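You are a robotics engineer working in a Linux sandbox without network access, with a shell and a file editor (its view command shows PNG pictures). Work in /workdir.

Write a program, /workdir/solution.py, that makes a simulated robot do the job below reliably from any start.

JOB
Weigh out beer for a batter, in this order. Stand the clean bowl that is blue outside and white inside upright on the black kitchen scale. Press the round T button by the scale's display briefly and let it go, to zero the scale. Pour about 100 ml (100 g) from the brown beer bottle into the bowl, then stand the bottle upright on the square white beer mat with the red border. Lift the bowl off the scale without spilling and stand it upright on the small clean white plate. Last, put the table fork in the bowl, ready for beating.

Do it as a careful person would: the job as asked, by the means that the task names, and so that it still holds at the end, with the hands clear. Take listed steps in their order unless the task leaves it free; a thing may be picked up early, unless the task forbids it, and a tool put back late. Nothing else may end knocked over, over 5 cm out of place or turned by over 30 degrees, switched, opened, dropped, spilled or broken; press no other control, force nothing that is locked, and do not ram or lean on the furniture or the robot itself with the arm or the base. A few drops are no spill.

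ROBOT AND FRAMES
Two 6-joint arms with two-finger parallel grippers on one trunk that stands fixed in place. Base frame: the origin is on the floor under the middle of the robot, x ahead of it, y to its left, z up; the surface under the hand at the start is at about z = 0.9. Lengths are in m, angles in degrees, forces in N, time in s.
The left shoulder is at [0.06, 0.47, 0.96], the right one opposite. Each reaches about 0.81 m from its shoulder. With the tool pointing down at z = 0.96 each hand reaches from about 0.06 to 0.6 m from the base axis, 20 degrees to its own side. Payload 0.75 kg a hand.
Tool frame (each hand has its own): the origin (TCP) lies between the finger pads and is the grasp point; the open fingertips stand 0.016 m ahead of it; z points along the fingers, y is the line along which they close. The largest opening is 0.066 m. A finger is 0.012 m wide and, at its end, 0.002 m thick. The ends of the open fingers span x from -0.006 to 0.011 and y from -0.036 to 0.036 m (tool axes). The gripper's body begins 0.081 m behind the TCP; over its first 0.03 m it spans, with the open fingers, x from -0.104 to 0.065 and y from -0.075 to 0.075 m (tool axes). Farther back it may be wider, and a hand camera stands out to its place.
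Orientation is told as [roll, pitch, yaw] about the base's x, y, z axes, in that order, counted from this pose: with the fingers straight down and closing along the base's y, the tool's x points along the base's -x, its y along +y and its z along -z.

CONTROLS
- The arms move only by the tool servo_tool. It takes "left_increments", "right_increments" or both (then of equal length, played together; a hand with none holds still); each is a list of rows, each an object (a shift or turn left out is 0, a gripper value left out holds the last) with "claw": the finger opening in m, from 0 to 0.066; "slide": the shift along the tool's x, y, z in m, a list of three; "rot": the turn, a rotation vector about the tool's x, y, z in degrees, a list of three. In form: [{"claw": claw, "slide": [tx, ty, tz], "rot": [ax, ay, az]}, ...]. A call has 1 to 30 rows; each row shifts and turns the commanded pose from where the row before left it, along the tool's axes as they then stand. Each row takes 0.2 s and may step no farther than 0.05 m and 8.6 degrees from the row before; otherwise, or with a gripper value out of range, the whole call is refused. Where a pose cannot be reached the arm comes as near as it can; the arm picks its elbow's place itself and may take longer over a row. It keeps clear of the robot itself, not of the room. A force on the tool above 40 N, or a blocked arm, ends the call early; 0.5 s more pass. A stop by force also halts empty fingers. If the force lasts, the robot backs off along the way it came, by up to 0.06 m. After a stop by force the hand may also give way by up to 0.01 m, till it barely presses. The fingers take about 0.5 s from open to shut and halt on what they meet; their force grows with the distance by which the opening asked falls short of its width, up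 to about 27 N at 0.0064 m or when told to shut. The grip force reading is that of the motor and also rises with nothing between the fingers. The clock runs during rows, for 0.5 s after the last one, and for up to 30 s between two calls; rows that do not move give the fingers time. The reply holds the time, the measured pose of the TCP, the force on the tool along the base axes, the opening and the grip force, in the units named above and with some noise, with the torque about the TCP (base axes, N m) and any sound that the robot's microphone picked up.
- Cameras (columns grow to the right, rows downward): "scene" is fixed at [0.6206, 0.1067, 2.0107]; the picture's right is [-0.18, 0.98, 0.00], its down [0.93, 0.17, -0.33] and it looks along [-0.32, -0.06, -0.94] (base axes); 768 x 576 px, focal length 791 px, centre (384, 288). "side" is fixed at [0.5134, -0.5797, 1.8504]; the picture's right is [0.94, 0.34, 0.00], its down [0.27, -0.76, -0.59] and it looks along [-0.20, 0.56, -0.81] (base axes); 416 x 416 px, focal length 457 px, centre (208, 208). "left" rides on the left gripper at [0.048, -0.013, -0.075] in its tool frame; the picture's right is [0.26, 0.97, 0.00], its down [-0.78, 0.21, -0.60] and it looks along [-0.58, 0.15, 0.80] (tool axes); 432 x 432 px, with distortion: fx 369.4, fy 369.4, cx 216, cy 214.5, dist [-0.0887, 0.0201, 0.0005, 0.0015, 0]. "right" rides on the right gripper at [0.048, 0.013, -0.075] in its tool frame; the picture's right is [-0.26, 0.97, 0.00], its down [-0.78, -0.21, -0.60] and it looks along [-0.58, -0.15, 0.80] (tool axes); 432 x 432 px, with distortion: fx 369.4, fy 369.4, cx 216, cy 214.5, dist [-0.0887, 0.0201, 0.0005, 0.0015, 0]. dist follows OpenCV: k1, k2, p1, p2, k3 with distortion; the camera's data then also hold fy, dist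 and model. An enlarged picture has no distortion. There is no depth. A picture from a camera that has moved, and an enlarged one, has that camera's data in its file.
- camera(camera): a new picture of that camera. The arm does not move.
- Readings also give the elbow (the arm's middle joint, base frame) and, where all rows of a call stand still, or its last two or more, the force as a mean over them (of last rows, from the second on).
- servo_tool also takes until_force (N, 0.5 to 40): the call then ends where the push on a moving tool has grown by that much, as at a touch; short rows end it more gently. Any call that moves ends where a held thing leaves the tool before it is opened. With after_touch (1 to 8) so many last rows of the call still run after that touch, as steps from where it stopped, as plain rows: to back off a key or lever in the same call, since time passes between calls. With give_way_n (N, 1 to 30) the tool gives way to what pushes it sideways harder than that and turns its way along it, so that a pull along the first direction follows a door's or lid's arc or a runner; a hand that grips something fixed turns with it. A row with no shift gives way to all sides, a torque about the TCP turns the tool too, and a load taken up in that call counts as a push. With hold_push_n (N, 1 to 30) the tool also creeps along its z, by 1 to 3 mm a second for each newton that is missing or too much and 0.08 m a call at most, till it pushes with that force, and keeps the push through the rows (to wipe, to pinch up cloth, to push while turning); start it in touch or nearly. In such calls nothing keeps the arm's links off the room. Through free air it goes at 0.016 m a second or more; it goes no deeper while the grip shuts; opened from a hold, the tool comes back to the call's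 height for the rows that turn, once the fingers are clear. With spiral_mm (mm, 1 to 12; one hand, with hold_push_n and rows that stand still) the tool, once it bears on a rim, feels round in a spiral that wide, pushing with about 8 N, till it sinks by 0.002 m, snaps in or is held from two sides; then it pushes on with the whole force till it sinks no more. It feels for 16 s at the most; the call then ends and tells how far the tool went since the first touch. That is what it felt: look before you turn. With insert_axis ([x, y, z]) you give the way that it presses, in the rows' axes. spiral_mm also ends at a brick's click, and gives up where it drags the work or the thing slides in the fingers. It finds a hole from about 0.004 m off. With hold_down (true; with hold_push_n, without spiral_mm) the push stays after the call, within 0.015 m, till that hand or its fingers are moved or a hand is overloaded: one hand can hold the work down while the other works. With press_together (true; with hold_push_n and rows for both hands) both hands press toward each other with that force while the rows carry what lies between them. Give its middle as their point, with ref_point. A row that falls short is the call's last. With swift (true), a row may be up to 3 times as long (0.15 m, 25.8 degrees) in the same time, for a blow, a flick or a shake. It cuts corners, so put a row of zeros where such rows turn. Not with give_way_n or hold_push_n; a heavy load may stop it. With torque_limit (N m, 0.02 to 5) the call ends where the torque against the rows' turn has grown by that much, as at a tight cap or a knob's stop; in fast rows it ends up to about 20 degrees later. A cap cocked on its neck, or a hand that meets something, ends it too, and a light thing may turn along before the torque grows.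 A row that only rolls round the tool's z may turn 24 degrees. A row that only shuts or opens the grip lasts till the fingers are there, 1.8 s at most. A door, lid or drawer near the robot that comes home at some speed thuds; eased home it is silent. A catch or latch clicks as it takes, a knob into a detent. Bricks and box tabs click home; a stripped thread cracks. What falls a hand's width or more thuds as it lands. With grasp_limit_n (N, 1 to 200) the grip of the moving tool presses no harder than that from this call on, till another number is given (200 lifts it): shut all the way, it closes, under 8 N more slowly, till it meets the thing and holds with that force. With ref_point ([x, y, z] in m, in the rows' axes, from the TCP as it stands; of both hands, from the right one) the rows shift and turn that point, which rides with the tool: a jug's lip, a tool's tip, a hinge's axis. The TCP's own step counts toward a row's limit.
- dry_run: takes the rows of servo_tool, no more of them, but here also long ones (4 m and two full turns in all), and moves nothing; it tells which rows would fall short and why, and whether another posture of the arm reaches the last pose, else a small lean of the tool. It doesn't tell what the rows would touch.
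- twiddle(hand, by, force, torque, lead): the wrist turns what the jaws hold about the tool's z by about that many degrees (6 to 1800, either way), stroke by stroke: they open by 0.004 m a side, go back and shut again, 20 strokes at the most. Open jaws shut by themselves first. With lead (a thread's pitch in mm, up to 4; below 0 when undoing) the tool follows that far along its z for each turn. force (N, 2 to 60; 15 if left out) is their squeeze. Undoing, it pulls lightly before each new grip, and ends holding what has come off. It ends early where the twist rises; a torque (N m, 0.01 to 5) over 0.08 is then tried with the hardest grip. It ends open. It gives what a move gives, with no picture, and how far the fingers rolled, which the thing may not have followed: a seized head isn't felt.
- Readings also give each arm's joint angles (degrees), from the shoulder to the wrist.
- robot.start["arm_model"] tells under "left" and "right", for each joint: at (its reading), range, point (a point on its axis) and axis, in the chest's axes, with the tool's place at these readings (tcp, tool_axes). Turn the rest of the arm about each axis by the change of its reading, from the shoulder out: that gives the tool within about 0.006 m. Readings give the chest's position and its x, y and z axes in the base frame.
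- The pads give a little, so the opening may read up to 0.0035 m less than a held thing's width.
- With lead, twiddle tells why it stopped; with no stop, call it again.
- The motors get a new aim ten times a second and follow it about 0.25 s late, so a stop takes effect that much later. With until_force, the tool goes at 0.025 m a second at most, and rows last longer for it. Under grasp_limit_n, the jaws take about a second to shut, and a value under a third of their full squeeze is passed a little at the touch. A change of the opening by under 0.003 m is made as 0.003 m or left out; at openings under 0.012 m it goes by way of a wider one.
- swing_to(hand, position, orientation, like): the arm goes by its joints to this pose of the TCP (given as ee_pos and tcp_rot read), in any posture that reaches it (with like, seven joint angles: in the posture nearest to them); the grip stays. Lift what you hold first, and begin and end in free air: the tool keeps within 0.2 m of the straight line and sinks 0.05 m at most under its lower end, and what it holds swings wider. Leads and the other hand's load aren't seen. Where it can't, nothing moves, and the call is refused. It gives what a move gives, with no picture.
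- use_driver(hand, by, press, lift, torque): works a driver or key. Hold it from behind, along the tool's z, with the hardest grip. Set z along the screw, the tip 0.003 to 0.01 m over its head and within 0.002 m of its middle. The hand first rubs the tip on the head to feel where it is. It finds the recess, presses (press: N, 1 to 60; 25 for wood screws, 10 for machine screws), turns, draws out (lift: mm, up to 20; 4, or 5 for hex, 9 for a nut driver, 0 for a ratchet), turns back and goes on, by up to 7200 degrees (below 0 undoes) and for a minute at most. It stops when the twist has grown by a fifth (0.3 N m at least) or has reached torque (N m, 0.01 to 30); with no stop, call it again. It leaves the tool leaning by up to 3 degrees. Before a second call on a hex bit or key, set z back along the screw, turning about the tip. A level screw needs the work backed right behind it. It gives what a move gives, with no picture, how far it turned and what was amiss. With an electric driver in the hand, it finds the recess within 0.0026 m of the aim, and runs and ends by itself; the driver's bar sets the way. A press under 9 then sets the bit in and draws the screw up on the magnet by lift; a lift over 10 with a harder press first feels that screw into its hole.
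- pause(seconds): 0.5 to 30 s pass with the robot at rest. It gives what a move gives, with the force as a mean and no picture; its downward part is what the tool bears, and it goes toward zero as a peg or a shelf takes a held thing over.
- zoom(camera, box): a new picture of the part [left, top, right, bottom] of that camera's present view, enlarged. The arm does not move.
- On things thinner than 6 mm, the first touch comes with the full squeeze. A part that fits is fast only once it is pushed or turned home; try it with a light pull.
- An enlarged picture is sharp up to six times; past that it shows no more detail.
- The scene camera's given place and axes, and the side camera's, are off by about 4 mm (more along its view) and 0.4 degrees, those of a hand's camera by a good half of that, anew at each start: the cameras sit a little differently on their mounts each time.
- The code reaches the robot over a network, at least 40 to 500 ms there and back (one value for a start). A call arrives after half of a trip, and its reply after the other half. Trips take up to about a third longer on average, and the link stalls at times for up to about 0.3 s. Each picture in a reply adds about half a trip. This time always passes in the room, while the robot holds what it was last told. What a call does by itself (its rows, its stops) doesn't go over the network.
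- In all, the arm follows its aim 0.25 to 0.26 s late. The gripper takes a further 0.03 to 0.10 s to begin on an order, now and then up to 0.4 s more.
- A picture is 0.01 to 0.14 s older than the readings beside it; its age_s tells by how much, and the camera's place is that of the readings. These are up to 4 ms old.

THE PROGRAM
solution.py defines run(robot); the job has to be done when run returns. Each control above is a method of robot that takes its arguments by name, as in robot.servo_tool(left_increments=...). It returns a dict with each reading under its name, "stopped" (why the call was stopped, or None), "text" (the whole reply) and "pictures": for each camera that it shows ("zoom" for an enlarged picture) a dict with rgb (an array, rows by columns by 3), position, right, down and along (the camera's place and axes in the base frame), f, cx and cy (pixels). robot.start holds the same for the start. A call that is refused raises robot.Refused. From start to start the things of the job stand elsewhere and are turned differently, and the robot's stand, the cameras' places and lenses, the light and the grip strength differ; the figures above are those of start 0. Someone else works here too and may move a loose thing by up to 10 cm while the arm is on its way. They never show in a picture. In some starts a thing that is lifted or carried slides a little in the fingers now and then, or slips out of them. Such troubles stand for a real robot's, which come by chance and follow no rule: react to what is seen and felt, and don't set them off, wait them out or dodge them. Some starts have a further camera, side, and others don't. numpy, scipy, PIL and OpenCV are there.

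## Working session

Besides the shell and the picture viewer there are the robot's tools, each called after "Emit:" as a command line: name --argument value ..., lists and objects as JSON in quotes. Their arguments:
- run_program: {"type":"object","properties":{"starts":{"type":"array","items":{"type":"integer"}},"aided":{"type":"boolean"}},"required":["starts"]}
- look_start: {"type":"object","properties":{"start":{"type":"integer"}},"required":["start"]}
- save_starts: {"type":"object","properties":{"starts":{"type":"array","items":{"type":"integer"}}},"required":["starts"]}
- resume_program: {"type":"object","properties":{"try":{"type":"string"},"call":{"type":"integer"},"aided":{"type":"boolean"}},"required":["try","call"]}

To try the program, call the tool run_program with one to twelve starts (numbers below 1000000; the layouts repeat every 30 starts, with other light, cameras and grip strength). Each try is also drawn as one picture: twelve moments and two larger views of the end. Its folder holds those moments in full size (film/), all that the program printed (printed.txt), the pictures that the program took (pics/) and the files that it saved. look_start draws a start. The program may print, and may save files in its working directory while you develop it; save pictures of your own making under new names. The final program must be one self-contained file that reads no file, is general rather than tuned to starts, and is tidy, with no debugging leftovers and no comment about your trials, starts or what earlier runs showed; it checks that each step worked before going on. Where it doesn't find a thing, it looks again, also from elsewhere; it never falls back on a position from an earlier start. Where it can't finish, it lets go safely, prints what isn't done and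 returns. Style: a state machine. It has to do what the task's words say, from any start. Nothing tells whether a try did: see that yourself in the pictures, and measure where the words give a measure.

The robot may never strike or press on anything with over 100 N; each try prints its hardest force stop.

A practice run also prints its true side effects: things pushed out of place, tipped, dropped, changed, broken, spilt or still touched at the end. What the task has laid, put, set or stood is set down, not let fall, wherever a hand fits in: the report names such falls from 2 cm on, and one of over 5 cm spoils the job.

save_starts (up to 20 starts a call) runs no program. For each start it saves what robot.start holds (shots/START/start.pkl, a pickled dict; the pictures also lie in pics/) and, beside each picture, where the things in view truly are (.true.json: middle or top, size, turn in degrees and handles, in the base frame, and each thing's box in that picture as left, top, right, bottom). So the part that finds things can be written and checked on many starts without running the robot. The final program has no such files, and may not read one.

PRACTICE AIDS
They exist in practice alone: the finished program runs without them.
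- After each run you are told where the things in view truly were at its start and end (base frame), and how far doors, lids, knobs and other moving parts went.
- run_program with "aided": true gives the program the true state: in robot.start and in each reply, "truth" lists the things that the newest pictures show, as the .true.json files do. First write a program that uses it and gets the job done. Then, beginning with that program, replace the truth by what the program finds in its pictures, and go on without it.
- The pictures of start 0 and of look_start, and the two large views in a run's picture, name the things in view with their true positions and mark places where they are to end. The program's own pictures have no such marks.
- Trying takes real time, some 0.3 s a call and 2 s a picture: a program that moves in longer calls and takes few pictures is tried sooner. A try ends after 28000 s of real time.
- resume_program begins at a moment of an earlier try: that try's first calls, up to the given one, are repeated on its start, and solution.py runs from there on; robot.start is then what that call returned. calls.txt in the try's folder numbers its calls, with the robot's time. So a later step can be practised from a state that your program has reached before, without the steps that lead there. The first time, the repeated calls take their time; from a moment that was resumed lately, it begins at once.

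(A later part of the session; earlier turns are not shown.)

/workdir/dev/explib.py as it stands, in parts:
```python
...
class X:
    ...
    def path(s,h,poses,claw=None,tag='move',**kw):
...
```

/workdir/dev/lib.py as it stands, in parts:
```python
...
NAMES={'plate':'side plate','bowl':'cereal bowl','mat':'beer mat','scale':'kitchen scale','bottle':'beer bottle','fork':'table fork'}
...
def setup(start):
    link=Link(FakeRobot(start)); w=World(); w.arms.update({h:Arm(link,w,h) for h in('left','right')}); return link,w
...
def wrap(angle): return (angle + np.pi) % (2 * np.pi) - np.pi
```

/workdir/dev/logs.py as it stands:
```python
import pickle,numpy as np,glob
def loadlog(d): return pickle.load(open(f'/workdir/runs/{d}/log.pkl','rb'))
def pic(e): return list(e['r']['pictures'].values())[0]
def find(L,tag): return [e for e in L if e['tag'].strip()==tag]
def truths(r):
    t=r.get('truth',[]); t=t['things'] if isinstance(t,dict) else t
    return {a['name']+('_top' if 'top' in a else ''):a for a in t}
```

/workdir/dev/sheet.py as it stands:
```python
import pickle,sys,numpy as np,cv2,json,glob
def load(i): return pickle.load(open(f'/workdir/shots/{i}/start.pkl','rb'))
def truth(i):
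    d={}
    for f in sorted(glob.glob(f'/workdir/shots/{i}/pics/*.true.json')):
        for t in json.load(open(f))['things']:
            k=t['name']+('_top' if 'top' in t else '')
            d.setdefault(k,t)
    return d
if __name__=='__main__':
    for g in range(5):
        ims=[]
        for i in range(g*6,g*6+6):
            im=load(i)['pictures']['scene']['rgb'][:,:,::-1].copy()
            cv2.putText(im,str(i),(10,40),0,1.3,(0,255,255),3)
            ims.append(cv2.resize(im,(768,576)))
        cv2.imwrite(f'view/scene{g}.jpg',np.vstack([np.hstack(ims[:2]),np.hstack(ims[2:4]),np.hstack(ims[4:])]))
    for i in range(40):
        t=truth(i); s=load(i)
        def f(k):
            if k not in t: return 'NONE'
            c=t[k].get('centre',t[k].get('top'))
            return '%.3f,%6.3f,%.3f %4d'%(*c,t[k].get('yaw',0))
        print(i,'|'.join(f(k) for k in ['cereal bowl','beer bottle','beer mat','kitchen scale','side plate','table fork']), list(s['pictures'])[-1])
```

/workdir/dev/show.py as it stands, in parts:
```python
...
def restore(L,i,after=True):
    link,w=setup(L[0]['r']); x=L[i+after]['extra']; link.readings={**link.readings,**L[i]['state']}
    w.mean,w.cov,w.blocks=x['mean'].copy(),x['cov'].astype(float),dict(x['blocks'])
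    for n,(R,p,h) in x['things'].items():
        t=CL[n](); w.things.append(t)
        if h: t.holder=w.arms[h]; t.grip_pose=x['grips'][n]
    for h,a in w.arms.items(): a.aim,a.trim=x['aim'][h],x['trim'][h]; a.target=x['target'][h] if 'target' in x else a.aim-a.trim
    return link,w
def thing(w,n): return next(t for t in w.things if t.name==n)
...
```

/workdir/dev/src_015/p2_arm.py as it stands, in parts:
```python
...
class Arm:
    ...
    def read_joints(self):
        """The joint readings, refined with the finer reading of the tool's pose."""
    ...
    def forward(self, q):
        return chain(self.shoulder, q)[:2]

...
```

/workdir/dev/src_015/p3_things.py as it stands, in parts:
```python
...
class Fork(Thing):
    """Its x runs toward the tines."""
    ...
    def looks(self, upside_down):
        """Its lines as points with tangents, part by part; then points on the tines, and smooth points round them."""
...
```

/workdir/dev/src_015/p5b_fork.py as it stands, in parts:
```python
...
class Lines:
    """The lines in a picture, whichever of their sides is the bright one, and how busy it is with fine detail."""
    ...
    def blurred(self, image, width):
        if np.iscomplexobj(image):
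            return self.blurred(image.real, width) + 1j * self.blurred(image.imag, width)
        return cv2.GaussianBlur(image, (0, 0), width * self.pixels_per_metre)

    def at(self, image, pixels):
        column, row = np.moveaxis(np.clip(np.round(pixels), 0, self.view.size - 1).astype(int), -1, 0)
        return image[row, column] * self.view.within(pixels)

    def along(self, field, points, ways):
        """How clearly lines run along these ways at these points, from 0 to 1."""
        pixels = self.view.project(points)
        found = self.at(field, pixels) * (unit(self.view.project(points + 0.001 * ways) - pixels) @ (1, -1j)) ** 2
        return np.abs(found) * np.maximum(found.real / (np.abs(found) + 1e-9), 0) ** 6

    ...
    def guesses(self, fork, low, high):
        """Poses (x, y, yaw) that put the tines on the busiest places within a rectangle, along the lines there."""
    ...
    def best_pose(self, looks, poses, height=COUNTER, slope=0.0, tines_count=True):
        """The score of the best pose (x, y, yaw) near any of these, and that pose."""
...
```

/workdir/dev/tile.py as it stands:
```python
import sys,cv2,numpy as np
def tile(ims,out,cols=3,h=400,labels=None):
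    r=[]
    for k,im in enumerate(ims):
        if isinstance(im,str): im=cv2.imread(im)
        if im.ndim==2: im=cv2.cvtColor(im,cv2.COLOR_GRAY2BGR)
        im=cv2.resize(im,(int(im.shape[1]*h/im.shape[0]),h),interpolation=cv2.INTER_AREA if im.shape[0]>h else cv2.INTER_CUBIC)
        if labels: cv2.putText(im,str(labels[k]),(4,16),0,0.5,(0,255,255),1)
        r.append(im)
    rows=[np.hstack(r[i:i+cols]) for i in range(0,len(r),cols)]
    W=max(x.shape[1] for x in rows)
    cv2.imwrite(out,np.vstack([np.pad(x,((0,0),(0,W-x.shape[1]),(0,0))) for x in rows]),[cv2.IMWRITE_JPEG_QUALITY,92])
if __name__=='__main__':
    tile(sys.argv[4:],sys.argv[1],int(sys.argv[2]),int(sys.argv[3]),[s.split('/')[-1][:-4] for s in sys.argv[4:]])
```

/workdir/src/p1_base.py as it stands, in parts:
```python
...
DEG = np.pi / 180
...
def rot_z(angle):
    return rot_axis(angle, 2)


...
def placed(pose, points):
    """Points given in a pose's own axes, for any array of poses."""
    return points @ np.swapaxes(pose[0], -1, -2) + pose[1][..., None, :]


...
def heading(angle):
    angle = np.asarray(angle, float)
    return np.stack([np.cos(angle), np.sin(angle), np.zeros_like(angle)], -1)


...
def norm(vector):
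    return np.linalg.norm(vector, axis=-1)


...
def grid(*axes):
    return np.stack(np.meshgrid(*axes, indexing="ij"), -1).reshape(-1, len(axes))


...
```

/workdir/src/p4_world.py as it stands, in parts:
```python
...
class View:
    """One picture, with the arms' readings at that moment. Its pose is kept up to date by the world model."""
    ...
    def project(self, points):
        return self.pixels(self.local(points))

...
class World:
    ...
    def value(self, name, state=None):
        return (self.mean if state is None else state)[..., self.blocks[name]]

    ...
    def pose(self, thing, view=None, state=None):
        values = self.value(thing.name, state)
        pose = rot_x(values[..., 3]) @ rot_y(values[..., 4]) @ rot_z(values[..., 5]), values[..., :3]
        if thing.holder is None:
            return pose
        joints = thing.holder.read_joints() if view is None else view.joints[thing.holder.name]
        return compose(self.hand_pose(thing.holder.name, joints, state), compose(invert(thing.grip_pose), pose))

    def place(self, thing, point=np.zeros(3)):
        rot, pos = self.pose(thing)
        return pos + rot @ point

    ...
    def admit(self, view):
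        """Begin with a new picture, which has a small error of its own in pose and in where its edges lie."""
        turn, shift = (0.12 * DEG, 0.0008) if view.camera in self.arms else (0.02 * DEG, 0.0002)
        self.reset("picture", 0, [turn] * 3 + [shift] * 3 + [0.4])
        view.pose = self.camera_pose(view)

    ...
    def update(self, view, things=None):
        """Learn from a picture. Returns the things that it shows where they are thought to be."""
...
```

View /workdir/view/a.jpg

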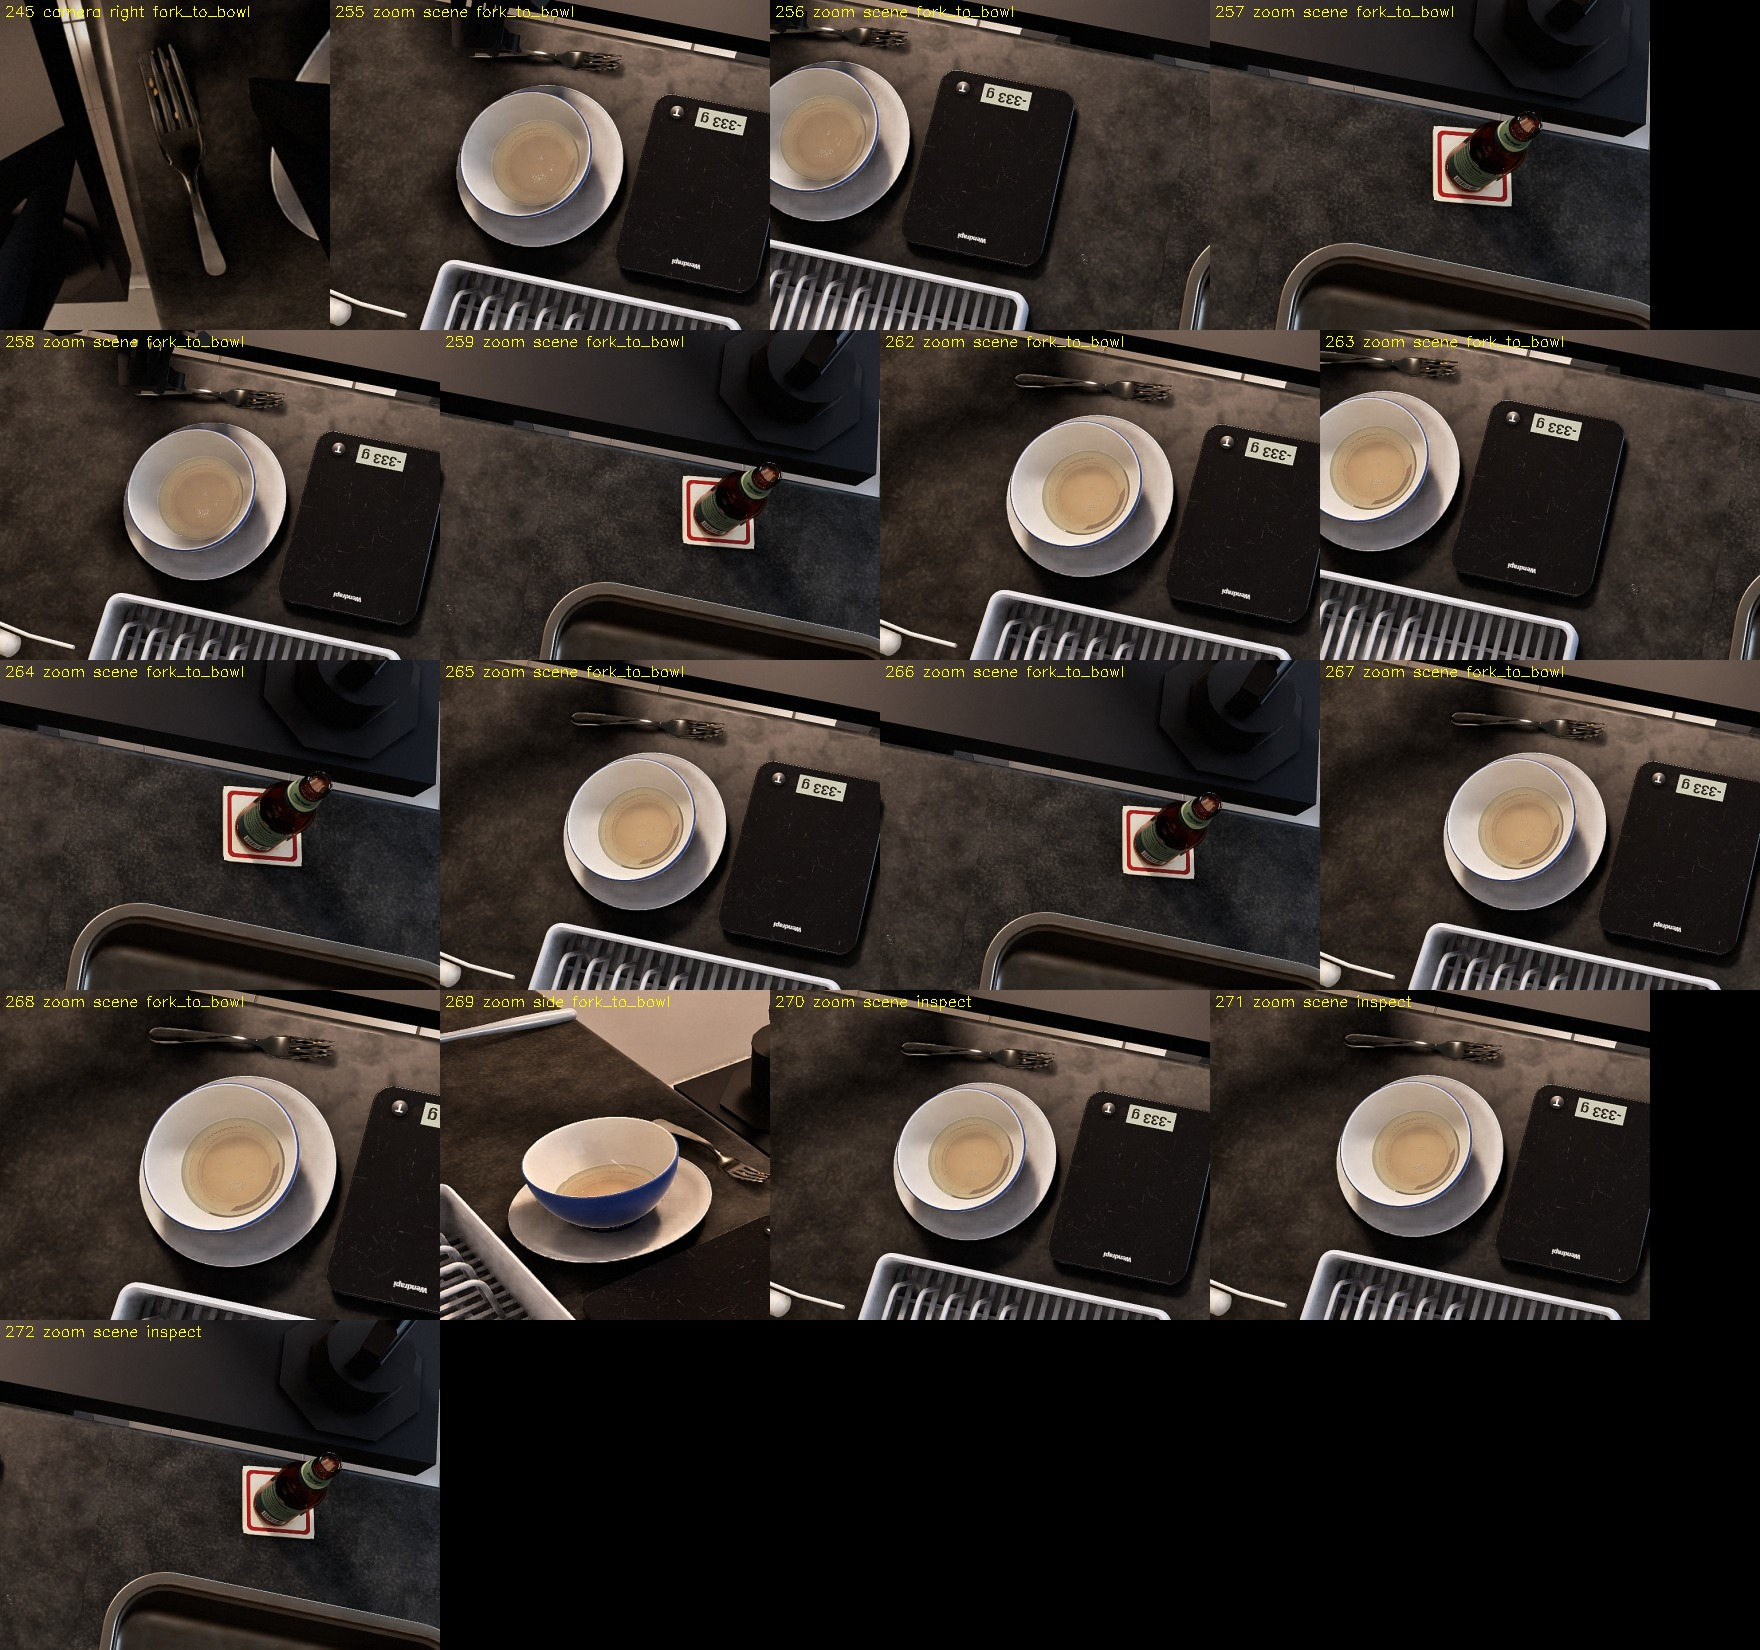

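```bash
cd /workdir/dev; export OMP_NUM_THREADS=1 OPENBLAS_NUM_THREADS=1; python3 - <<'EOF'
from lib import *
L=loadlog('015_start45')
for i,e in enumerate(L):
    if e['state']['time_s']>400 and 'spots' not in (e['extra']['stack'][-4:] if e['extra'] else []):
        t=truths(e['r']).get('table fork'); est=e['extra']['things'].get('fork'); s=e['state']
        print(i,s['time_s'],e['tag'][:12],'/'.join(e['extra']['stack'][-6:-3]),t and (t['centre'],t['yaw'],t['tilt'],t['foot_top_z']),est and (est[1].round(3),round(np.degrees(np.arctan2(est[0][1,0],est[0][0,0])))),np.round(s['right_ee_pos'],3),s['right_width'],np.round(s['right_contact_force']))
EOF
```

```text
290 400.8 servo_tool f fork_to_bowl/park/travel ([0.252, -0.258, 0.907], 85.0, 0, [0.9, 0.914]) None [ 0.201 -0.715  1.2  ] 0.0659 [ 4. -5.  1.]
291 400.8 zoom scene f fork_to_bowl/find_fork/<genexpr> ([0.252, -0.258, 0.907], 85.0, 0, [0.9, 0.914]) None [ 0.201 -0.715  1.2  ] 0.0659 [ 4. -5.  1.]
292 400.8 zoom scene f <genexpr>/scan_for_fork/spots_fork ([0.252, -0.258, 0.907], 85.0, 0, [0.9, 0.914]) None [ 0.201 -0.715  1.2  ] 0.0659 [ 4. -5.  1.]
293 408.3 servo_tool f run/fork_to_bowl/travel ([0.252, -0.258, 0.907], 85.0, 0, [0.9, 0.914]) (array([ 0.254, -0.256,  0.9  ]), 85) [ 0.259 -0.168  1.026] 0.0659 [2. 1. 7.]
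294 408.3 camera right take/<lambda>/spots_fork ([0.252, -0.258, 0.907], 85.0, 0, [0.9, 0.914]) (array([ 0.254, -0.256,  0.9  ]), 85) [ 0.259 -0.168  1.026] 0.0659 [2. 1. 7.]
295 410.2 servo_tool f take/go/move ([0.252, -0.258, 0.907], 85.0, 0, [0.9, 0.914]) (array([ 0.255, -0.258,  0.9  ]), 85) [ 0.258 -0.178  0.967] 0.0659 [-0.  2.  6.]
296 410.2 camera right take/<lambda>/spots_fork ([0.252, -0.258, 0.907], 85.0, 0, [0.9, 0.914]) (array([ 0.255, -0.258,  0.9  ]), 85) [ 0.258 -0.178  0.967] 0.0659 [-0.  2.  6.]
297 412.2 servo_tool f take/go/move ([0.252, -0.258, 0.907], 85.0, 0, [0.9, 0.914]) (array([ 0.256, -0.257,  0.9  ]), 84) [ 0.252 -0.256  0.948] 0.0659 [ 9. 11.  2.]
298 413.2 servo_tool f fork_to_bowl/take/settle ([0.252, -0.258, 0.907], 85.0, 0, [0.9, 0.914]) (array([ 0.256, -0.257,  0.9  ]), 84) [ 0.251 -0.259  0.951] 0.0659 [10. 12. -1.]
299 414.7 servo_tool f take/go/move ([0.252, -0.258, 0.907], 85.0, 0, [0.9, 0.914]) (array([ 0.256, -0.257,  0.9  ]), 84) [ 0.252 -0.261  0.919] 0.027 [0. 1. 7.]
300 415.7 servo_tool f fork_to_bowl/take/settle ([0.252, -0.258, 0.907], 85.0, 0, [0.9, 0.914]) (array([ 0.256, -0.257,  0.9  ]), 84) [ 0.25  -0.26   0.916] 0.027 [ -7. -13.   2.]
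301 416.6 servo_tool f run/fork_to_bowl/take ([0.251, -0.257, 0.907], 84.0, 0, [0.9, 0.914]) (array([ 0.256, -0.257,  0.9  ]), 84) [ 0.25  -0.259  0.916] 0.007 [-5. -7.  1.]
302 418.7 servo_tool f lift/shift/move ([0.243, -0.249, 0.907], 85.0, 0, [0.9, 0.914]) (array([ 0.255, -0.257,  0.9  ]), 84) [ 0.248 -0.256  0.953] 0.0 [-3. -2. -2.]
303 419.7 servo_tool f attempt/recover/let_go ([0.243, -0.249, 0.907], 85.0, 0, [0.9, 0.914]) (array([ 0.253, -0.256,  0.937]), 85) [ 0.248 -0.256  0.953] 0.0 [-4. -2. -1.]
304 421.1 servo_tool f attempt/recover/let_go ([0.243, -0.249, 0.907], 85.0, 0, [0.9, 0.914]) (array([ 0.255, -0.257,  0.9  ]), 84) [ 0.248 -0.256  0.953] 0.0659 [-0.  0. -1.]
305 422.6 servo_tool f back_off/shift/move ([0.243, -0.249, 0.907], 85.0, 0, [0.9, 0.914]) (array([ 0.255, -0.257,  0.9  ]), 84) [ 0.251 -0.256  1.016] 0.0659 [ 1.  1. -9.]
311 425.1 swing_to for attempt/recover/park ([0.243, -0.249, 0.907], 85.0, 0, [0.9, 0.914]) (array([ 0.255, -0.257,  0.9  ]), 84) [ 0.252 -0.256  1.016] 0.0659 [0. 1. 0.]
312 431.0 servo_tool f recover/park/travel ([0.243, -0.249, 0.907], 85.0, 0, [0.9, 0.914]) (array([ 0.255, -0.257,  0.9  ]), 84) [ 0.198 -0.715  1.198] 0.0659 [ -4.  11. -14.]
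319 431.0 zoom scene f fork_to_bowl/fork_is_in/<genexpr> ([0.243, -0.249, 0.907], 85.0, 0, [0.9, 0.914]) (array([ 0.255, -0.257,  0.9  ]), 84) [ 0.198 -0.715  1.198] 0.0659 [ -4.  11. -14.]
320 431.0 zoom side fo fork_to_bowl/fork_is_in/<genexpr> ([0.243, -0.249, 0.907], 85.0, 0, [0.9, 0.914]) (array([ 0.255, -0.257,  0.9  ]), 84) [ 0.198 -0.715  1.198] 0.0659 [ -4.  11. -14.]
321 438.4 servo_tool f fork_is_in/watch/travel ([0.243, -0.249, 0.907], 85.0, 0, [0.9, 0.914]) (array([ 0.255, -0.257,  0.9  ]), 84) [ 0.321 -0.281  1.154] 0.0659 [12.  8. 12.]
322 438.4 camera right run/fork_to_bowl/fork_is_in ([0.243, -0.249, 0.907], 85.0, 0, [0.9, 0.914]) (array([ 0.255, -0.257,  0.9  ]), 84) [ 0.321 -0.281  1.154] 0.0659 [12.  8. 12.]
323 444.0 servo_tool f fork_is_in/park/travel ([0.243, -0.249, 0.907], 85.0, 0, [0.9, 0.914]) (array([ 0.255, -0.257,  0.9  ]), 84) [ 0.202 -0.716  1.199] 0.0659 [ -4.  10. -14.]
324 444.0 zoom scene f fork_to_bowl/find_fork/<genexpr> ([0.243, -0.249, 0.907], 85.0, 0, [0.9, 0.914]) (array([ 0.255, -0.257,  0.9  ]), 84) [ 0.202 -0.716  1.199] 0.0659 [ -4.  10. -14.]
325 444.0 zoom scene f <genexpr>/scan_for_fork/spots_fork ([0.243, -0.249, 0.907], 85.0, 0, [0.9, 0.914]) (array([ 0.255, -0.257,  0.9  ]), 84) [ 0.202 -0.716  1.199] 0.0659 [ -4.  10. -14.]
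326 451.5 servo_tool f run/fork_to_bowl/travel ([0.243, -0.249, 0.907], 85.0, 0, [0.9, 0.914]) (array([ 0.246, -0.247,  0.9  ]), 85) [ 0.25  -0.159  1.025] 0.0659 [2. 1. 7.]
327 451.5 camera right take/<lambda>/spots_fork ([0.243, -0.249, 0.907], 85.0, 0, [0.9, 0.914]) (array([ 0.246, -0.247,  0.9  ]), 85) [ 0.25  -0.159  1.025] 0.0659 [2. 1. 7.]
328 453.4 servo_tool f take/go/move ([0.243, -0.249, 0.907], 85.0, 0, [0.9, 0.914]) (array([ 0.246, -0.25 ,  0.9  ]), 85) [ 0.249 -0.174  0.966] 0.0659 [1. 2. 6.]
329 453.4 camera right take/<lambda>/spots_fork ([0.243, -0.249, 0.907], 85.0, 0, [0.9, 0.914]) (array([ 0.246, -0.25 ,  0.9  ]), 85) [ 0.249 -0.174  0.966] 0.0659 [1. 2. 6.]
330 455.6 servo_tool f take/go/move ([0.243, -0.249, 0.907], 85.0, 0, [0.9, 0.914]) (array([ 0.247, -0.249,  0.9  ]), 85) [ 0.244 -0.249  0.947] 0.0659 [ 9. 11.  1.]
331 456.6 servo_tool f fork_to_bowl/take/settle ([0.243, -0.249, 0.907], 85.0, 0, [0.9, 0.914]) (array([ 0.247, -0.249,  0.9  ]), 85) [ 0.242 -0.25   0.948] 0.0659 [10. 10. -2.]
332 458.1 servo_tool f take/go/move ([0.243, -0.249, 0.907], 85.0, 0, [0.9, 0.914]) (array([ 0.247, -0.249,  0.9  ]), 85) [ 0.241 -0.25   0.916] 0.027 [ 1. -0.  7.]
333 459.1 servo_tool f fork_to_bowl/take/settle ([0.243, -0.249, 0.907], 85.0, 0, [0.9, 0.914]) (array([ 0.247, -0.249,  0.9  ]), 85) [ 0.242 -0.25   0.916] 0.0266 [-11. -12.   5.]
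334 460.1 servo_tool f fork_to_bowl/take/settle ([0.243, -0.249, 0.907], 85.0, 0, [0.9, 0.914]) (array([ 0.247, -0.249,  0.9  ]), 85) [ 0.242 -0.25   0.916] 0.0262 [-15. -10.  14.]
335 460.9 servo_tool f run/fork_to_bowl/take ([0.244, -0.249, 0.907], 85.0, 1, [0.9, 0.915]) (array([ 0.247, -0.249,  0.9  ]), 85) [ 0.243 -0.25   0.916] 0.0072 [-2. -1. -0.]
336 461.9 servo_tool f attempt/recover/let_go ([0.245, -0.249, 0.907], 85.0, 0, [0.9, 0.914]) (array([ 0.247, -0.249,  0.9  ]), 85) [ 0.243 -0.25   0.916] 0.0102 [4. 4. 3.]
337 463.2 servo_tool f attempt/recover/let_go ([0.245, -0.249, 0.907], 85.0, 0, [0.9, 0.914]) (array([ 0.247, -0.249,  0.9  ]), 85) [ 0.242 -0.25   0.916] 0.0659 [1. 2. 1.]
338 465.0 servo_tool f back_off/shift/move ([0.245, -0.249, 0.907], 85.0, 0, [0.9, 0.914]) (array([ 0.247, -0.249,  0.9  ]), 85) [ 0.243 -0.249  0.978] 0.0659 [  0.   1. -10.]
344 467.5 swing_to for attempt/recover/park ([0.245, -0.249, 0.907], 85.0, 0, [0.9, 0.914]) (array([ 0.247, -0.249,  0.9  ]), 85) [ 0.244 -0.249  0.979] 0.0659 [3. 2. 1.]
345 473.5 servo_tool f recover/park/travel ([0.245, -0.249, 0.907], 85.0, 0, [0.9, 0.914]) (array([ 0.247, -0.249,  0.9  ]), 85) [ 0.202 -0.716  1.199] 0.0659 [ -6.  11. -16.]
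352 473.5 zoom scene f fork_to_bowl/fork_is_in/<genexpr> ([0.245, -0.249, 0.907], 85.0, 0, [0.9, 0.914]) (array([ 0.247, -0.249,  0.9  ]), 85) [ 0.202 -0.716  1.199] 0.0659 [ -6.  11. -16.]
353 473.5 zoom side fo fork_to_bowl/fork_is_in/<genexpr> ([0.245, -0.249, 0.907], 85.0, 0, [0.9, 0.914]) (array([ 0.247, -0.249,  0.9  ]), 85) [ 0.202 -0.716  1.199] 0.0659 [ -6.  11. -16.]
354 481.6 servo_tool f fork_is_in/watch/travel ([0.245, -0.249, 0.907], 85.0, 0, [0.9, 0.914]) (array([ 0.247, -0.249,  0.9  ]), 85) [ 0.319 -0.282  1.153] 0.0659 [13.  7. 11.]
355 481.6 camera right run/fork_to_bowl/fork_is_in ([0.245, -0.249, 0.907], 85.0, 0, [0.9, 0.914]) (array([ 0.247, -0.249,  0.9  ]), 85) [ 0.319 -0.282  1.153] 0.0659 [13.  7. 11.]
356 487.5 servo_tool f fork_is_in/park/travel ([0.245, -0.249, 0.907], 85.0, 0, [0.9, 0.914]) (array([ 0.247, -0.249,  0.9  ]), 85) [ 0.201 -0.714  1.2  ] 0.0659 [ -4.  12. -15.]
357 487.5 zoom scene f fork_to_bowl/find_fork/<genexpr> ([0.245, -0.249, 0.907], 85.0, 0, [0.9, 0.914]) (array([ 0.247, -0.249,  0.9  ]), 85) [ 0.201 -0.714  1.2  ] 0.0659 [ -4.  12. -15.]
358 487.5 zoom scene f <genexpr>/scan_for_fork/spots_fork ([0.245, -0.249, 0.907], 85.0, 0, [0.9, 0.914]) (array([ 0.247, -0.249,  0.9  ]), 85) [ 0.201 -0.714  1.2  ] 0.0659 [ -4.  12. -15.]
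359 495.3 servo_tool f run/fork_to_bowl/travel ([0.245, -0.249, 0.907], 85.0, 0, [0.9, 0.914]) (array([ 0.247, -0.247,  0.9  ]), 85) [ 0.251 -0.16   1.022] 0.0659 [ 0. -0.  5.]
360 495.3 camera right take/<lambda>/spots_fork ([0.245, -0.249, 0.907], 85.0, 0, [0.9, 0.914]) (array([ 0.247, -0.247,  0.9  ]), 85) [ 0.251 -0.16   1.022] 0.0659 [ 0. -0.  5.]
361 497.5 servo_tool f take/go/move ([0.245, -0.249, 0.907], 85.0, 0, [0.9, 0.914]) (array([ 0.248, -0.249,  0.9  ]), 85) [ 0.249 -0.172  0.965] 0.0659 [1. 2. 7.]
362 497.5 camera right take/<lambda>/spots_fork ([0.245, -0.249, 0.907], 85.0, 0, [0.9, 0.914]) (array([ 0.248, -0.249,  0.9  ]), 85) [ 0.249 -0.172  0.965] 0.0659 [1. 2. 7.]
363 499.8 servo_tool f take/go/move ([0.245, -0.249, 0.907], 85.0, 0, [0.9, 0.914]) (array([ 0.247, -0.249,  0.9  ]), 85) [ 0.242 -0.25   0.948] 0.0659 [ 9. 12.  1.]
364 501.3 servo_tool f take/go/move ([0.245, -0.249, 0.907], 85.0, 0, [0.9, 0.914]) (array([ 0.247, -0.249,  0.9  ]), 85) [ 0.244 -0.25   0.916] 0.0269 [ 1. -0. 13.]
365 502.3 servo_tool f fork_to_bowl/take/settle ([0.245, -0.249, 0.907], 85.0, 0, [0.9, 0.914]) (array([ 0.247, -0.249,  0.9  ]), 85) [ 0.244 -0.25   0.916] 0.027 [ 4.  0. 19.]
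366 503.3 servo_tool f fork_to_bowl/take/settle ([0.245, -0.249, 0.907], 85.0, 0, [0.9, 0.914]) (array([ 0.247, -0.249,  0.9  ]), 85) [ 0.244 -0.25   0.916] 0.027 [-1. -4. 24.]
367 504.2 servo_tool f run/fork_to_bowl/take ([0.244, -0.249, 0.907], 85.0, 0, [0.9, 0.914]) (array([ 0.247, -0.249,  0.9  ]), 85) [ 0.243 -0.25   0.916] 0.0074 [-2. -3. 24.]
368 505.6 servo_tool f lift/shift/move ([0.243, -0.249, 0.937], 84.0, 1, [0.928, 0.947]) (array([ 0.248, -0.249,  0.9  ]), 85) [ 0.241 -0.25   0.946] 0.0072 [  2.   0. -11.]
369 506.6 servo_tool f take/lift/settle ([0.243, -0.249, 0.946], 85.0, 0, [0.939, 0.954]) (array([ 0.246, -0.249,  0.93 ]), 84) [ 0.242 -0.25   0.955] 0.0072 [  2.   2. -10.]
371 510.9 servo_tool f run/fork_to_bowl/travel ([0.433, -0.287, 1.052], 110.0, 26, [1.001, 1.102]) (array([ 0.246, -0.249,  0.939]), 85) [ 0.429 -0.284  1.056] 0.0072 [-16. -10.  -9.]
373 512.8 servo_tool f run/fork_to_bowl/move ([0.434, -0.286, 0.989], 110.0, 26, [0.938, 1.039]) (array([ 0.436, -0.29 ,  1.045]), 110) [ 0.43  -0.284  0.993] 0.0072 [2. 3. 6.]
374 513.8 servo_tool f run/fork_to_bowl/settle ([0.434, -0.288, 0.984], 110.0, 26, [0.934, 1.035]) (array([ 0.438, -0.289,  0.982]), 110) [ 0.43  -0.286  0.989] 0.0072 [-1.  0.  4.]
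375 515.0 servo_tool f run/fork_to_bowl/move ([0.434, -0.289, 0.974], 109.0, 26, [0.923, 1.025]) (array([ 0.438, -0.291,  0.978]), 110) [ 0.43  -0.287  0.978] 0.0072 [0. 0. 5.]
376 516.1 servo_tool f run/fork_to_bowl/let_go ([0.434, -0.293, 0.964], 111.0, 29, [0.908, 1.02]) (array([ 0.438, -0.292,  0.968]), 110) [ 0.43  -0.287  0.977] 0.0272 [4. 3. 5.]
377 517.9 servo_tool f back_off/shift/move ([0.434, -0.293, 0.964], 111.0, 30, [0.907, 1.021]) (array([ 0.248, -0.249,  0.9  ]), 85) [ 0.422 -0.261  1.031] 0.0272 [-14. -13.  -6.]
378 523.5 servo_tool f fork_to_bowl/park/travel ([0.435, -0.294, 0.964], 111.0, 31, [0.906, 1.022]) (array([ 0.248, -0.249,  0.9  ]), 85) [ 0.202 -0.717  1.198] 0.0659 [ 4. -4. -2.]
380 523.5 zoom scene f fork_to_bowl/fork_is_in/<genexpr> ([0.435, -0.294, 0.964], 111.0, 31, [0.906, 1.022]) (array([ 0.248, -0.249,  0.9  ]), 85) [ 0.202 -0.717  1.198] 0.0659 [ 4. -4. -2.]
```

```bash
cd /workdir/dev; export OMP_NUM_THREADS=1 OPENBLAS_NUM_THREADS=1; cat > t52.py <<'EOF'
"""collect the fork pictures of all logged runs: hand looks, scans and in-bowl checks"""
from show import *
import os
out=[]
for run in sorted(sum([glob.glob(f'/workdir/runs/{p}*') for p in ('012','013','014','015')],[])):
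    run=os.path.basename(run)
    try: L=loadlog(run)
    except Exception: continue
    for i,e in enumerate(L[:-1]):
        st=e['extra']['stack'] if e['extra'] else []
        kind='in' if 'fork_is_in' in st and 'confirm' not in st else 'spot' if 'spots_fork' in st else 'scan' if 'scan_for_fork' in st else None
        if not kind or not e['r'].get('pictures'): continue
        try: link,w=restore(L,i,after=False)
        except Exception as x: print(run,x); break
        v=View(e['kw']['camera'],pic(e),w.arms); w.admit(v)
        T=next((t for t in (truths(L[j]['r']).get('table fork') for j in range(i,0,-1)) if t),None)
        f=next((t for t in w.things if t.name=='fork'),None)
        v.rgb=v.rgb.astype(np.float16)
        out.append(dict(run=run,i=i,kind=kind,view=v.__dict__,T=T,est=f and w.value('fork').copy(),foot=w.place(thing(w,'bowl'))))
pickle.dump(out,open('forkpics.pkl','wb')); print(len(out),{k:sum(o['kind']==k for o in out) for k in('in','spot','scan')})
EOF
python3 t52.py; cat > t53.py <<'EOF'
from lib import *
D=pickle.load(open('forkpics.pkl','rb')); fork=Fork()
def mk(d):
    v=View.__new__(View); v.__dict__.update(d['view']); v.rgb=v.rgb.astype(np.float32); return v
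def parts(ln,p):
    lines,tines,plain=fork.looks(False); pose=rot_z(p[None,2]),np.array([[p[0],p[1],.9]]); field=ln.blurred(ln.field,.0007)
    f=[ln.along(field,placed(pose,l[:,0]),placed((pose[0],0*pose[1]),l[:,1])).mean() for l in lines]
    t,q=(ln.at(ln.busy,ln.view.project(placed(pose,x))) for x in(tines,plain))
    return np.round(f,2),round(float(np.sort(t)[0,1]/np.median(q)),1)
if __name__=='__main__':
  for d in D:
    if d['kind']!='spot' or d['view']['camera'] not in('left','right'): continue
    v=mk(d); c=d['est'][:3]; ln=Lines(v,c); s,p=ln.best_pose(fork.looks(False),ln.guesses(fork,c[:2]-.16,c[:2]+.16))
    T=d['T']; tp=np.r_[T['centre'][:2],T['yaw']*DEG]; s2,p2=ln.best_pose(fork.looks(False),np.r_[c[:2],d['est'][5]]+grid([-.004,0,.004],[-.004,0,.004],[-.04,0,.04]))
    print(d['run'],d['i'],f'{s:.2f}',((p-tp)[:2]*1000).round(),f'| local {s2:.2f}',((p2-tp)[:2]*1000).round(),*parts(ln,p2),flush=True)
EOF
python3 t53.py > /tmp/spot.txt; sort -k3 -n /tmp/spot.txt | head -30; wc -l /tmp/spot.txt
```

```text
213 {'in': 47, 'spot': 121, 'scan': 45}
015_start42 251 0.31 [ 1. -4.] | local 0.32 [ 1. -3.] [0.76 0.63 0.24 0.52 0.33 0.48] 2.5
015_start42 275 0.31 [-0. -4.] | local 0.31 [-0. -4.] [0.58 0.76 0.53 0.54 0.1  0.53] 2.4
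015_start42 318 0.31 [ 0. -1.] | local 0.31 [-0. -1.] [0.76 0.81 0.16 0.25 0.35 0.36] 3.1
015_start42 338 0.31 [-0. -1.] | local 0.31 [-1. -1.] [0.71 0.78 0.17 0.37 0.38 0.37] 2.9
015_start42 298 0.32 [ 1. -4.] | local 0.31 [ 1. -4.] [0.72 0.65 0.17 0.56 0.27 0.48] 2.7
015_start42 361 0.32 [ 2. -3.] | local 0.31 [ 2. -4.] [0.75 0.62 0.19 0.65 0.15 0.46] 3.0
015_start42 296 0.33 [ 0. -3.] | local 0.33 [ 0. -3.] [0.77 0.73 0.4  0.52 0.36 0.42] 2.4
015_start42 249 0.34 [ 0. -3.] | local 0.34 [-0. -3.] [0.61 0.77 0.49 0.5  0.35 0.36] 2.8
015_start42 272 0.34 [ 0. -3.] | local 0.34 [ 0. -3.] [0.74 0.74 0.4  0.52 0.41 0.39] 2.6
015_start42 358 0.34 [ 0. -3.] | local 0.34 [ 0. -3.] [0.8  0.72 0.4  0.66 0.39 0.41] 2.4
014_start22 208 0.38 [-0. -5.] | local 0.36 [-0. -7.] [0.51 0.68 0.17 0.41 0.16 0.54] 5.7
014_start30 206 0.39 [ 2. -1.] | local 0.40 [ 1. -4.] [0.54 0.73 0.32 0.25 0.18 0.53] 6.9
014_start30 208 0.42 [-0. -3.] | local 0.42 [-1. -5.] [0.47 0.73 0.31 0.48 0.14 0.54] 7.9
015_start44 222 0.42 [2. 3.] | local 0.42 [1. 2.] [0.66 0.52 0.35 0.49 0.33 0.49] 6.1
014_start22 206 0.43 [ 0. -4.] | local 0.43 [ 0. -4.] [0.58 0.71 0.35 0.3  0.22 0.58] 7.2
014_start24 214 0.44 [-4. -3.] | local 0.44 [-4. -3.] [0.58 0.71 0.42 0.32 0.08 0.56] 11.1
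015_start41 213 0.44 [-1. -0.] | local 0.43 [-1. -0.] [0.65 0.59 0.25 0.43 0.25 0.56] 7.8
014_start31 210 0.45 [ 3. -3.] | local 0.44 [ 3. -4.] [0.59 0.78 0.3  0.26 0.05 0.63] 14.7
014_start39 249 0.45 [ 2. -2.] | local 0.44 [ 2. -2.] [0.57 0.65 0.24 0.28 0.32 0.6 ] 9.1
015_start44 220 0.45 [1. 3.] | local 0.44 [1. 3.] [0.71 0.62 0.36 0.47 0.36 0.53] 5.7
015_start45 296 0.45 [4. 1.] | local 0.44 [4. 2.] [0.82 0.62 0.3  0.34 0.41 0.4 ] 7.7
013_start18 206 0.46 [-4. -2.] | local 0.46 [-4. -2.] [0.67 0.71 0.2  0.35 0.2  0.59] 12.6
013_start20 202 0.46 [7. 1.] | local 0.46 [7. 1.] [0.6  0.64 0.22 0.31 0.32 0.59] 11.0
014_start19 209 0.46 [ 6. -3.] | local 0.46 [ 7. -4.] [0.38 0.73 0.58 0.64 0.35 0.51] 6.9
014_start27 306 0.46 [ 4. -2.] | local 0.46 [ 4. -2.] [0.61 0.79 0.25 0.27 0.23 0.57] 12.0
014_start34 211 0.46 [ 2. -3.] | local 0.46 [ 2. -3.] [0.7  0.66 0.23 0.35 0.28 0.62] 8.4
015_start45 327 0.46 [ 3. -1.] | local 0.45 [ 3. -1.] [0.84 0.47 0.24 0.31 0.41 0.47] 11.4
015_start41 211 0.47 [-1.  0.] | local 0.47 [-1.  0.] [0.61 0.71 0.28 0.33 0.27 0.59] 10.5
015_start45 329 0.47 [4. 0.] | local 0.46 [5. 1.] [0.78 0.51 0.2  0.5  0.28 0.43] 13.5
015_start45 362 0.47 [2. 0.] | local 0.47 [3. 0.] [0.79 0.49 0.29 0.41 0.34 0.42] 15.2
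76 /tmp/spot.txt
```

```bash
cd /workdir/dev; export OMP_NUM_THREADS=1 OPENBLAS_NUM_THREADS=1; cat > t54.py <<'EOF'
from t53 import *
part=int(sys.argv[1])
for d in D[part::2]:
    v=mk(d); T=d['T']; tp=np.r_[T['centre'][:2],T['yaw']*DEG]; cam=v.camera if v.camera in('scene','side') else 'hand'
    if d['kind']=='in':
        foot=d['foot']; ln=Lines(v,foot)
        yaw,along,aside=grid(np.arange(0,360,2.5)*DEG,np.arange(-.062,-.044,.004),np.arange(-.02,.021,.004)).T
        pl=foot+along[:,None]*heading(yaw)+aside[:,None]*heading(yaw+np.pi/2)
        r=[ln.best_pose(fork.looks(s),np.c_[pl[:,:2],yaw],foot[2]+.052,fork.slope_in_bowl,False) for s in(False,True)]
        far=np.abs(wrap(yaw-tp[2]))>.6
        f=max(ln.best_pose(fork.looks(s),np.c_[pl[:,:2],yaw][far],foot[2]+.052,fork.slope_in_bowl,False)[0] for s in(False,True))
        print('in',cam,T['centre'][2]>.94,f'{r[0][0]:.2f} {r[1][0]:.2f} false {f:.2f}',d['run'],d['i'],flush=True)
        continue
    c=np.r_[tp[:2],.9]; ln=Lines(v,c); G=ln.guesses(fork,c[:2]-.2,c[:2]+.2); M=fork.looks(False)
    s,p=ln.best_pose(M,G); ok=norm((p-tp)[:2])<.015
    far=(norm(G[:,:2]-tp[:2])>.05)|(np.abs(wrap(G[:,2]-tp[2]))>.4); f=0
    if far.any():
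        f,pf=ln.best_pose(M,G[far])
        if norm((pf-tp)[:2])<.025 and abs(wrap(pf[2]-tp[2]))<.2: f=0
    loc=max(ln.best_pose(M,tp+o+grid([-.004,0,.004],[-.004,0,.004],[-.04,0,.04]))[0] for o in((.04,0,0),(-.04,0,0),(.05,.03,.3),(-.03,-.04,0),(0,0,.8),(0,.06,0)))
    print(d['kind'],cam,ok,f'{s:.2f} false {f:.2f} local {loc:.2f}',d['run'],d['i'],flush=True)
EOF
python3 t54.py 0 > /tmp/a.txt & python3 t54.py 1 > /tmp/b.txt; wait; cat /tmp/a.txt /tmp/b.txt > /tmp/c.txt; grep '^in' /tmp/c.txt | sort | awk '{k=$2" "$3; a[k]=a[k]" "$4"/"$5"/"$7} END{for(k in a) print k":"a[k]}'; for k in "spot hand" "spot scene" "scan scene"; do echo "$k"; for col in 4 6 8; do grep "^$k" /tmp/c.txt | awk -v c=$col '{print $c}' | sort -n | tr '\n' ' ' | awk '{print $1,$2,$3,$4,$5,"...",$(int(NF/2)),"...",$(NF-4),$(NF-3),$(NF-2),$(NF-1),$NF}'; done; done; grep -v '^in' /tmp/c.txt | grep False; grep '^in side' /tmp/c.txt
```

```text
side False: 0.16/0.19/0.19 0.18/0.19/0.19 0.18/0.20/0.20 0.25/0.24/0.23 0.29/0.43/0.43
scene True: 0.37/0.40/0.17 0.39/0.30/0.16 0.40/0.31/0.17 0.40/0.38/0.20 0.42/0.36/0.19 0.44/0.39/0.17 0.45/0.35/0.18 0.45/0.43/0.18 0.45/0.49/0.19 0.47/0.39/0.17 0.47/0.52/0.19 0.48/0.35/0.18 0.48/0.44/0.19 0.50/0.46/0.17 0.51/0.37/0.20 0.51/0.44/0.20 0.52/0.40/0.17 0.53/0.40/0.19 0.54/0.46/0.18 0.54/0.59/0.17 0.55/0.32/0.16 0.56/0.38/0.18 0.57/0.42/0.18 0.58/0.38/0.17 0.58/0.42/0.20 0.60/0.48/0.24 0.61/0.37/0.18 0.62/0.47/0.19 0.63/0.49/0.23 0.66/0.48/0.20 0.66/0.50/0.19 0.67/0.52/0.17 0.70/0.43/0.18
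hand False: 0.19/0.24/0.24 0.20/0.23/0.23 0.21/0.23/0.22 0.22/0.23/0.23
scene False: 0.14/0.15/0.15 0.15/0.14/0.15 0.15/0.15/0.15 0.15/0.15/0.15 0.16/0.15/0.16
spot hand
0.31 0.31 0.32 0.32 0.32 ... 0.49 ... 0.63 0.64 0.64 0.65 0.66
0.12 0.12 0.12 0.12 0.12 ... 0.17 ... 0.19 0.19 0.19 0.19 0.20
0.07 0.07 0.07 0.07 0.07 ... 0.11 ... 0.14 0.14 0.15 0.15 0.15
spot scene
0.39 0.42 0.47 0.48 0.50 ... 0.55 ... 0.63 0.63 0.63 0.64 0.72
0.16 0.16 0.17 0.17 0.18 ... 0.20 ... 0.23 0.24 0.24 0.26 0.28
0.08 0.09 0.10 0.10 0.10 ... 0.13 ... 0.18 0.18 0.19 0.19 0.19
scan scene
0.33 0.34 0.39 0.39 0.40 ... 0.48 ... 0.54 0.55 0.55 0.56 0.60
0.16 0.17 0.17 0.17 0.18 ... 0.21 ... 0.27 0.27 0.28 0.28 0.30
0.07 0.10 0.10 0.10 0.10 ... 0.13 ... 0.16 0.17 0.17 0.18 0.19
in side False 0.16 0.19 false 0.19 014_start34 237
in side False 0.29 0.43 false 0.43 015_start43 269
in side False 0.18 0.19 false 0.19 015_start45 353
in side False 0.25 0.24 false 0.23 014_start27 297
in side False 0.18 0.20 false 0.20 015_start45 320
```

```bash
cd /workdir/dev; export OMP_NUM_THREADS=1 OPENBLAS_NUM_THREADS=1; cat > t55.py <<'EOF'
"""height errors (mm) after the lift, and after loaded travels: goal - estimate, and estimated - true foot"""
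from show import *
import os, collections
R=collections.defaultdict(list)
for run in sorted(sum([glob.glob(f'/workdir/runs/{p}*') for p in sys.argv[1:]],[])):
    run=os.path.basename(run); L=loadlog(run); link,w=setup(L[0]['r']); first={}
    for i,e in enumerate(L[:-1]):
        x=L[i+1]['extra']; st=e['extra']['stack'] if e['extra'] else []
        if not e['tag'].startswith('servo') or not x: continue
        for n in('bowl','bottle'):
            h=x['things'].get(n,(0,0,None))[2]; t=truths(e['r']).get(NAMES[n])
            if not h: first.pop(n,None)
            if not h or h+'_increments' not in e['kw'] or not t: continue
            if n=='bottle' and t['tilt']<8:
                g=e['state'][h+'_ee_pos'][2]-t['foot_top_z'][0]; first.setdefault(n,g)
                if abs(g-first[n])>.009: R['bottle slides'].append((run,i,round((g-first[n])*1000)))
            kind='lift' if 'lift' in st and 'shift' in st and 'set_down' not in st else 'travel' if st[-4]=='travel' else None
            if not kind or t['tilt']>6: continue
            a=w.arms[h]; link.readings={**link.readings,**e['state']}; off=x['mean'][x['blocks'][h+' joints']]
            lag=a.forward(e['extra']['target'][h]+off)[1][2]-a.forward(a.read_joints()+off)[1][2]
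            key=f"{kind} {n} {e['tag'].split()[-1]}"
            R[key].append(round(lag*1000)); R[key+' foot err'].append(round((x['things'][n][1][2]-t['foot_top_z'][0])*1000))
for k in sorted(R): print(k,sorted(R[k]) if len(R[k])<12 else np.percentile(R[k],[0,5,50,95,100]))
EOF
python3 t55.py 013 014 015; sed -n 1,40p t48.py
```

```text
bottle slides [('014_start39', 152, 11), ('014_start39', 158, 11), ('014_start39', 162, 10), ('014_start39', 163, 10), ('014_start39', 164, 10), ('015_start47', 170, 11), ('015_start47', 174, 9), ('015_start47', 175, 10), ('015_start47', 176, 10)]
lift bottle bottle_to_mat [4]
lift bottle bottle_to_mat foot err [0]
lift bottle pour [-2.  1.  4.  7.  9.]
lift bottle pour foot err [-1.  0.  0.  1.  2.]
lift bowl bowl_to_plate [0.   2.   5.   7.25 8.  ]
lift bowl bowl_to_plate foot err [-3.   -1.25  1.    2.25  3.  ]
lift bowl bowl_to_scale [0.   0.75 3.5  7.   8.  ]
lift bowl bowl_to_scale foot err [-3.   -0.25  1.    2.25  4.  ]
travel bottle bottle_to_mat [-4.   -2.25 -1.    1.25  2.  ]
travel bottle bottle_to_mat foot err [-4.   -2.25  0.    7.5   9.  ]
travel bottle pour [-3. -3. -1.  3.  5.]
travel bottle pour foot err [-7.  -3.   0.   3.6  5. ]
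travel bowl bowl_to_plate [-3. -3. -1.  2.  2.]
travel bowl bowl_to_plate foot err [1. 1. 2. 4. 6.]
travel bowl bowl_to_scale [-7.  -6.2 -1.   3.   4. ]
travel bowl bowl_to_scale foot err [-2.  -1.2  1.   4.   6. ]
from fake import *
import fake
rows=[]
orig=Hands.travel
def travel(self,arm,goals,claw=None):
    k=self.link.robot; n=len(k.trace); t0=time.process_time(); r=orig(self,arm,goals,claw); dt=time.process_time()-t0
    q=np.array([t[2][arm.name] for t in k.trace[n:]]); p=arm.forward(q)[1]; far=np.minimum(norm(p-p[0]),norm(p-p[-1]))
    c,rad=self.planner.balls_now(arm,q); g=self.planner.gaps(arm,c,rad)
    names=['counter','back']+[t.name if t else 'mast' for t in self.world.things+[None] if not(t and t.holder)]+['self','other']
    if (far>.06).any():
        g=g[far>.06].min(0); rows.append((cur,k.state,arm.name[0],bool(self.world.load_of(arm)),dict(zip(names,g)),dt))
    return r
Hands.travel=travel
T=[]
for cur in eval(sys.argv[1]): T.append(play(cur).t)
print('time',np.mean(T),'cpu',np.mean([r[5] for r in rows]),np.max([r[5] for r in rows]))
for n in('counter','back','bottle','bowl','scale','plate','self','other'):
    v=sorted((r[4][n],r[0],r[1],r[2],r[3]) for r in rows if n in r[4]); print(n,np.percentile([x[0] for x in v],[1,5,20]).round(3),[f"{x[0]*1000:.0f}:{x[1]} {x[2][:9]} {x[3]}{'L'*x[4]}" for x in v[:4]])
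```

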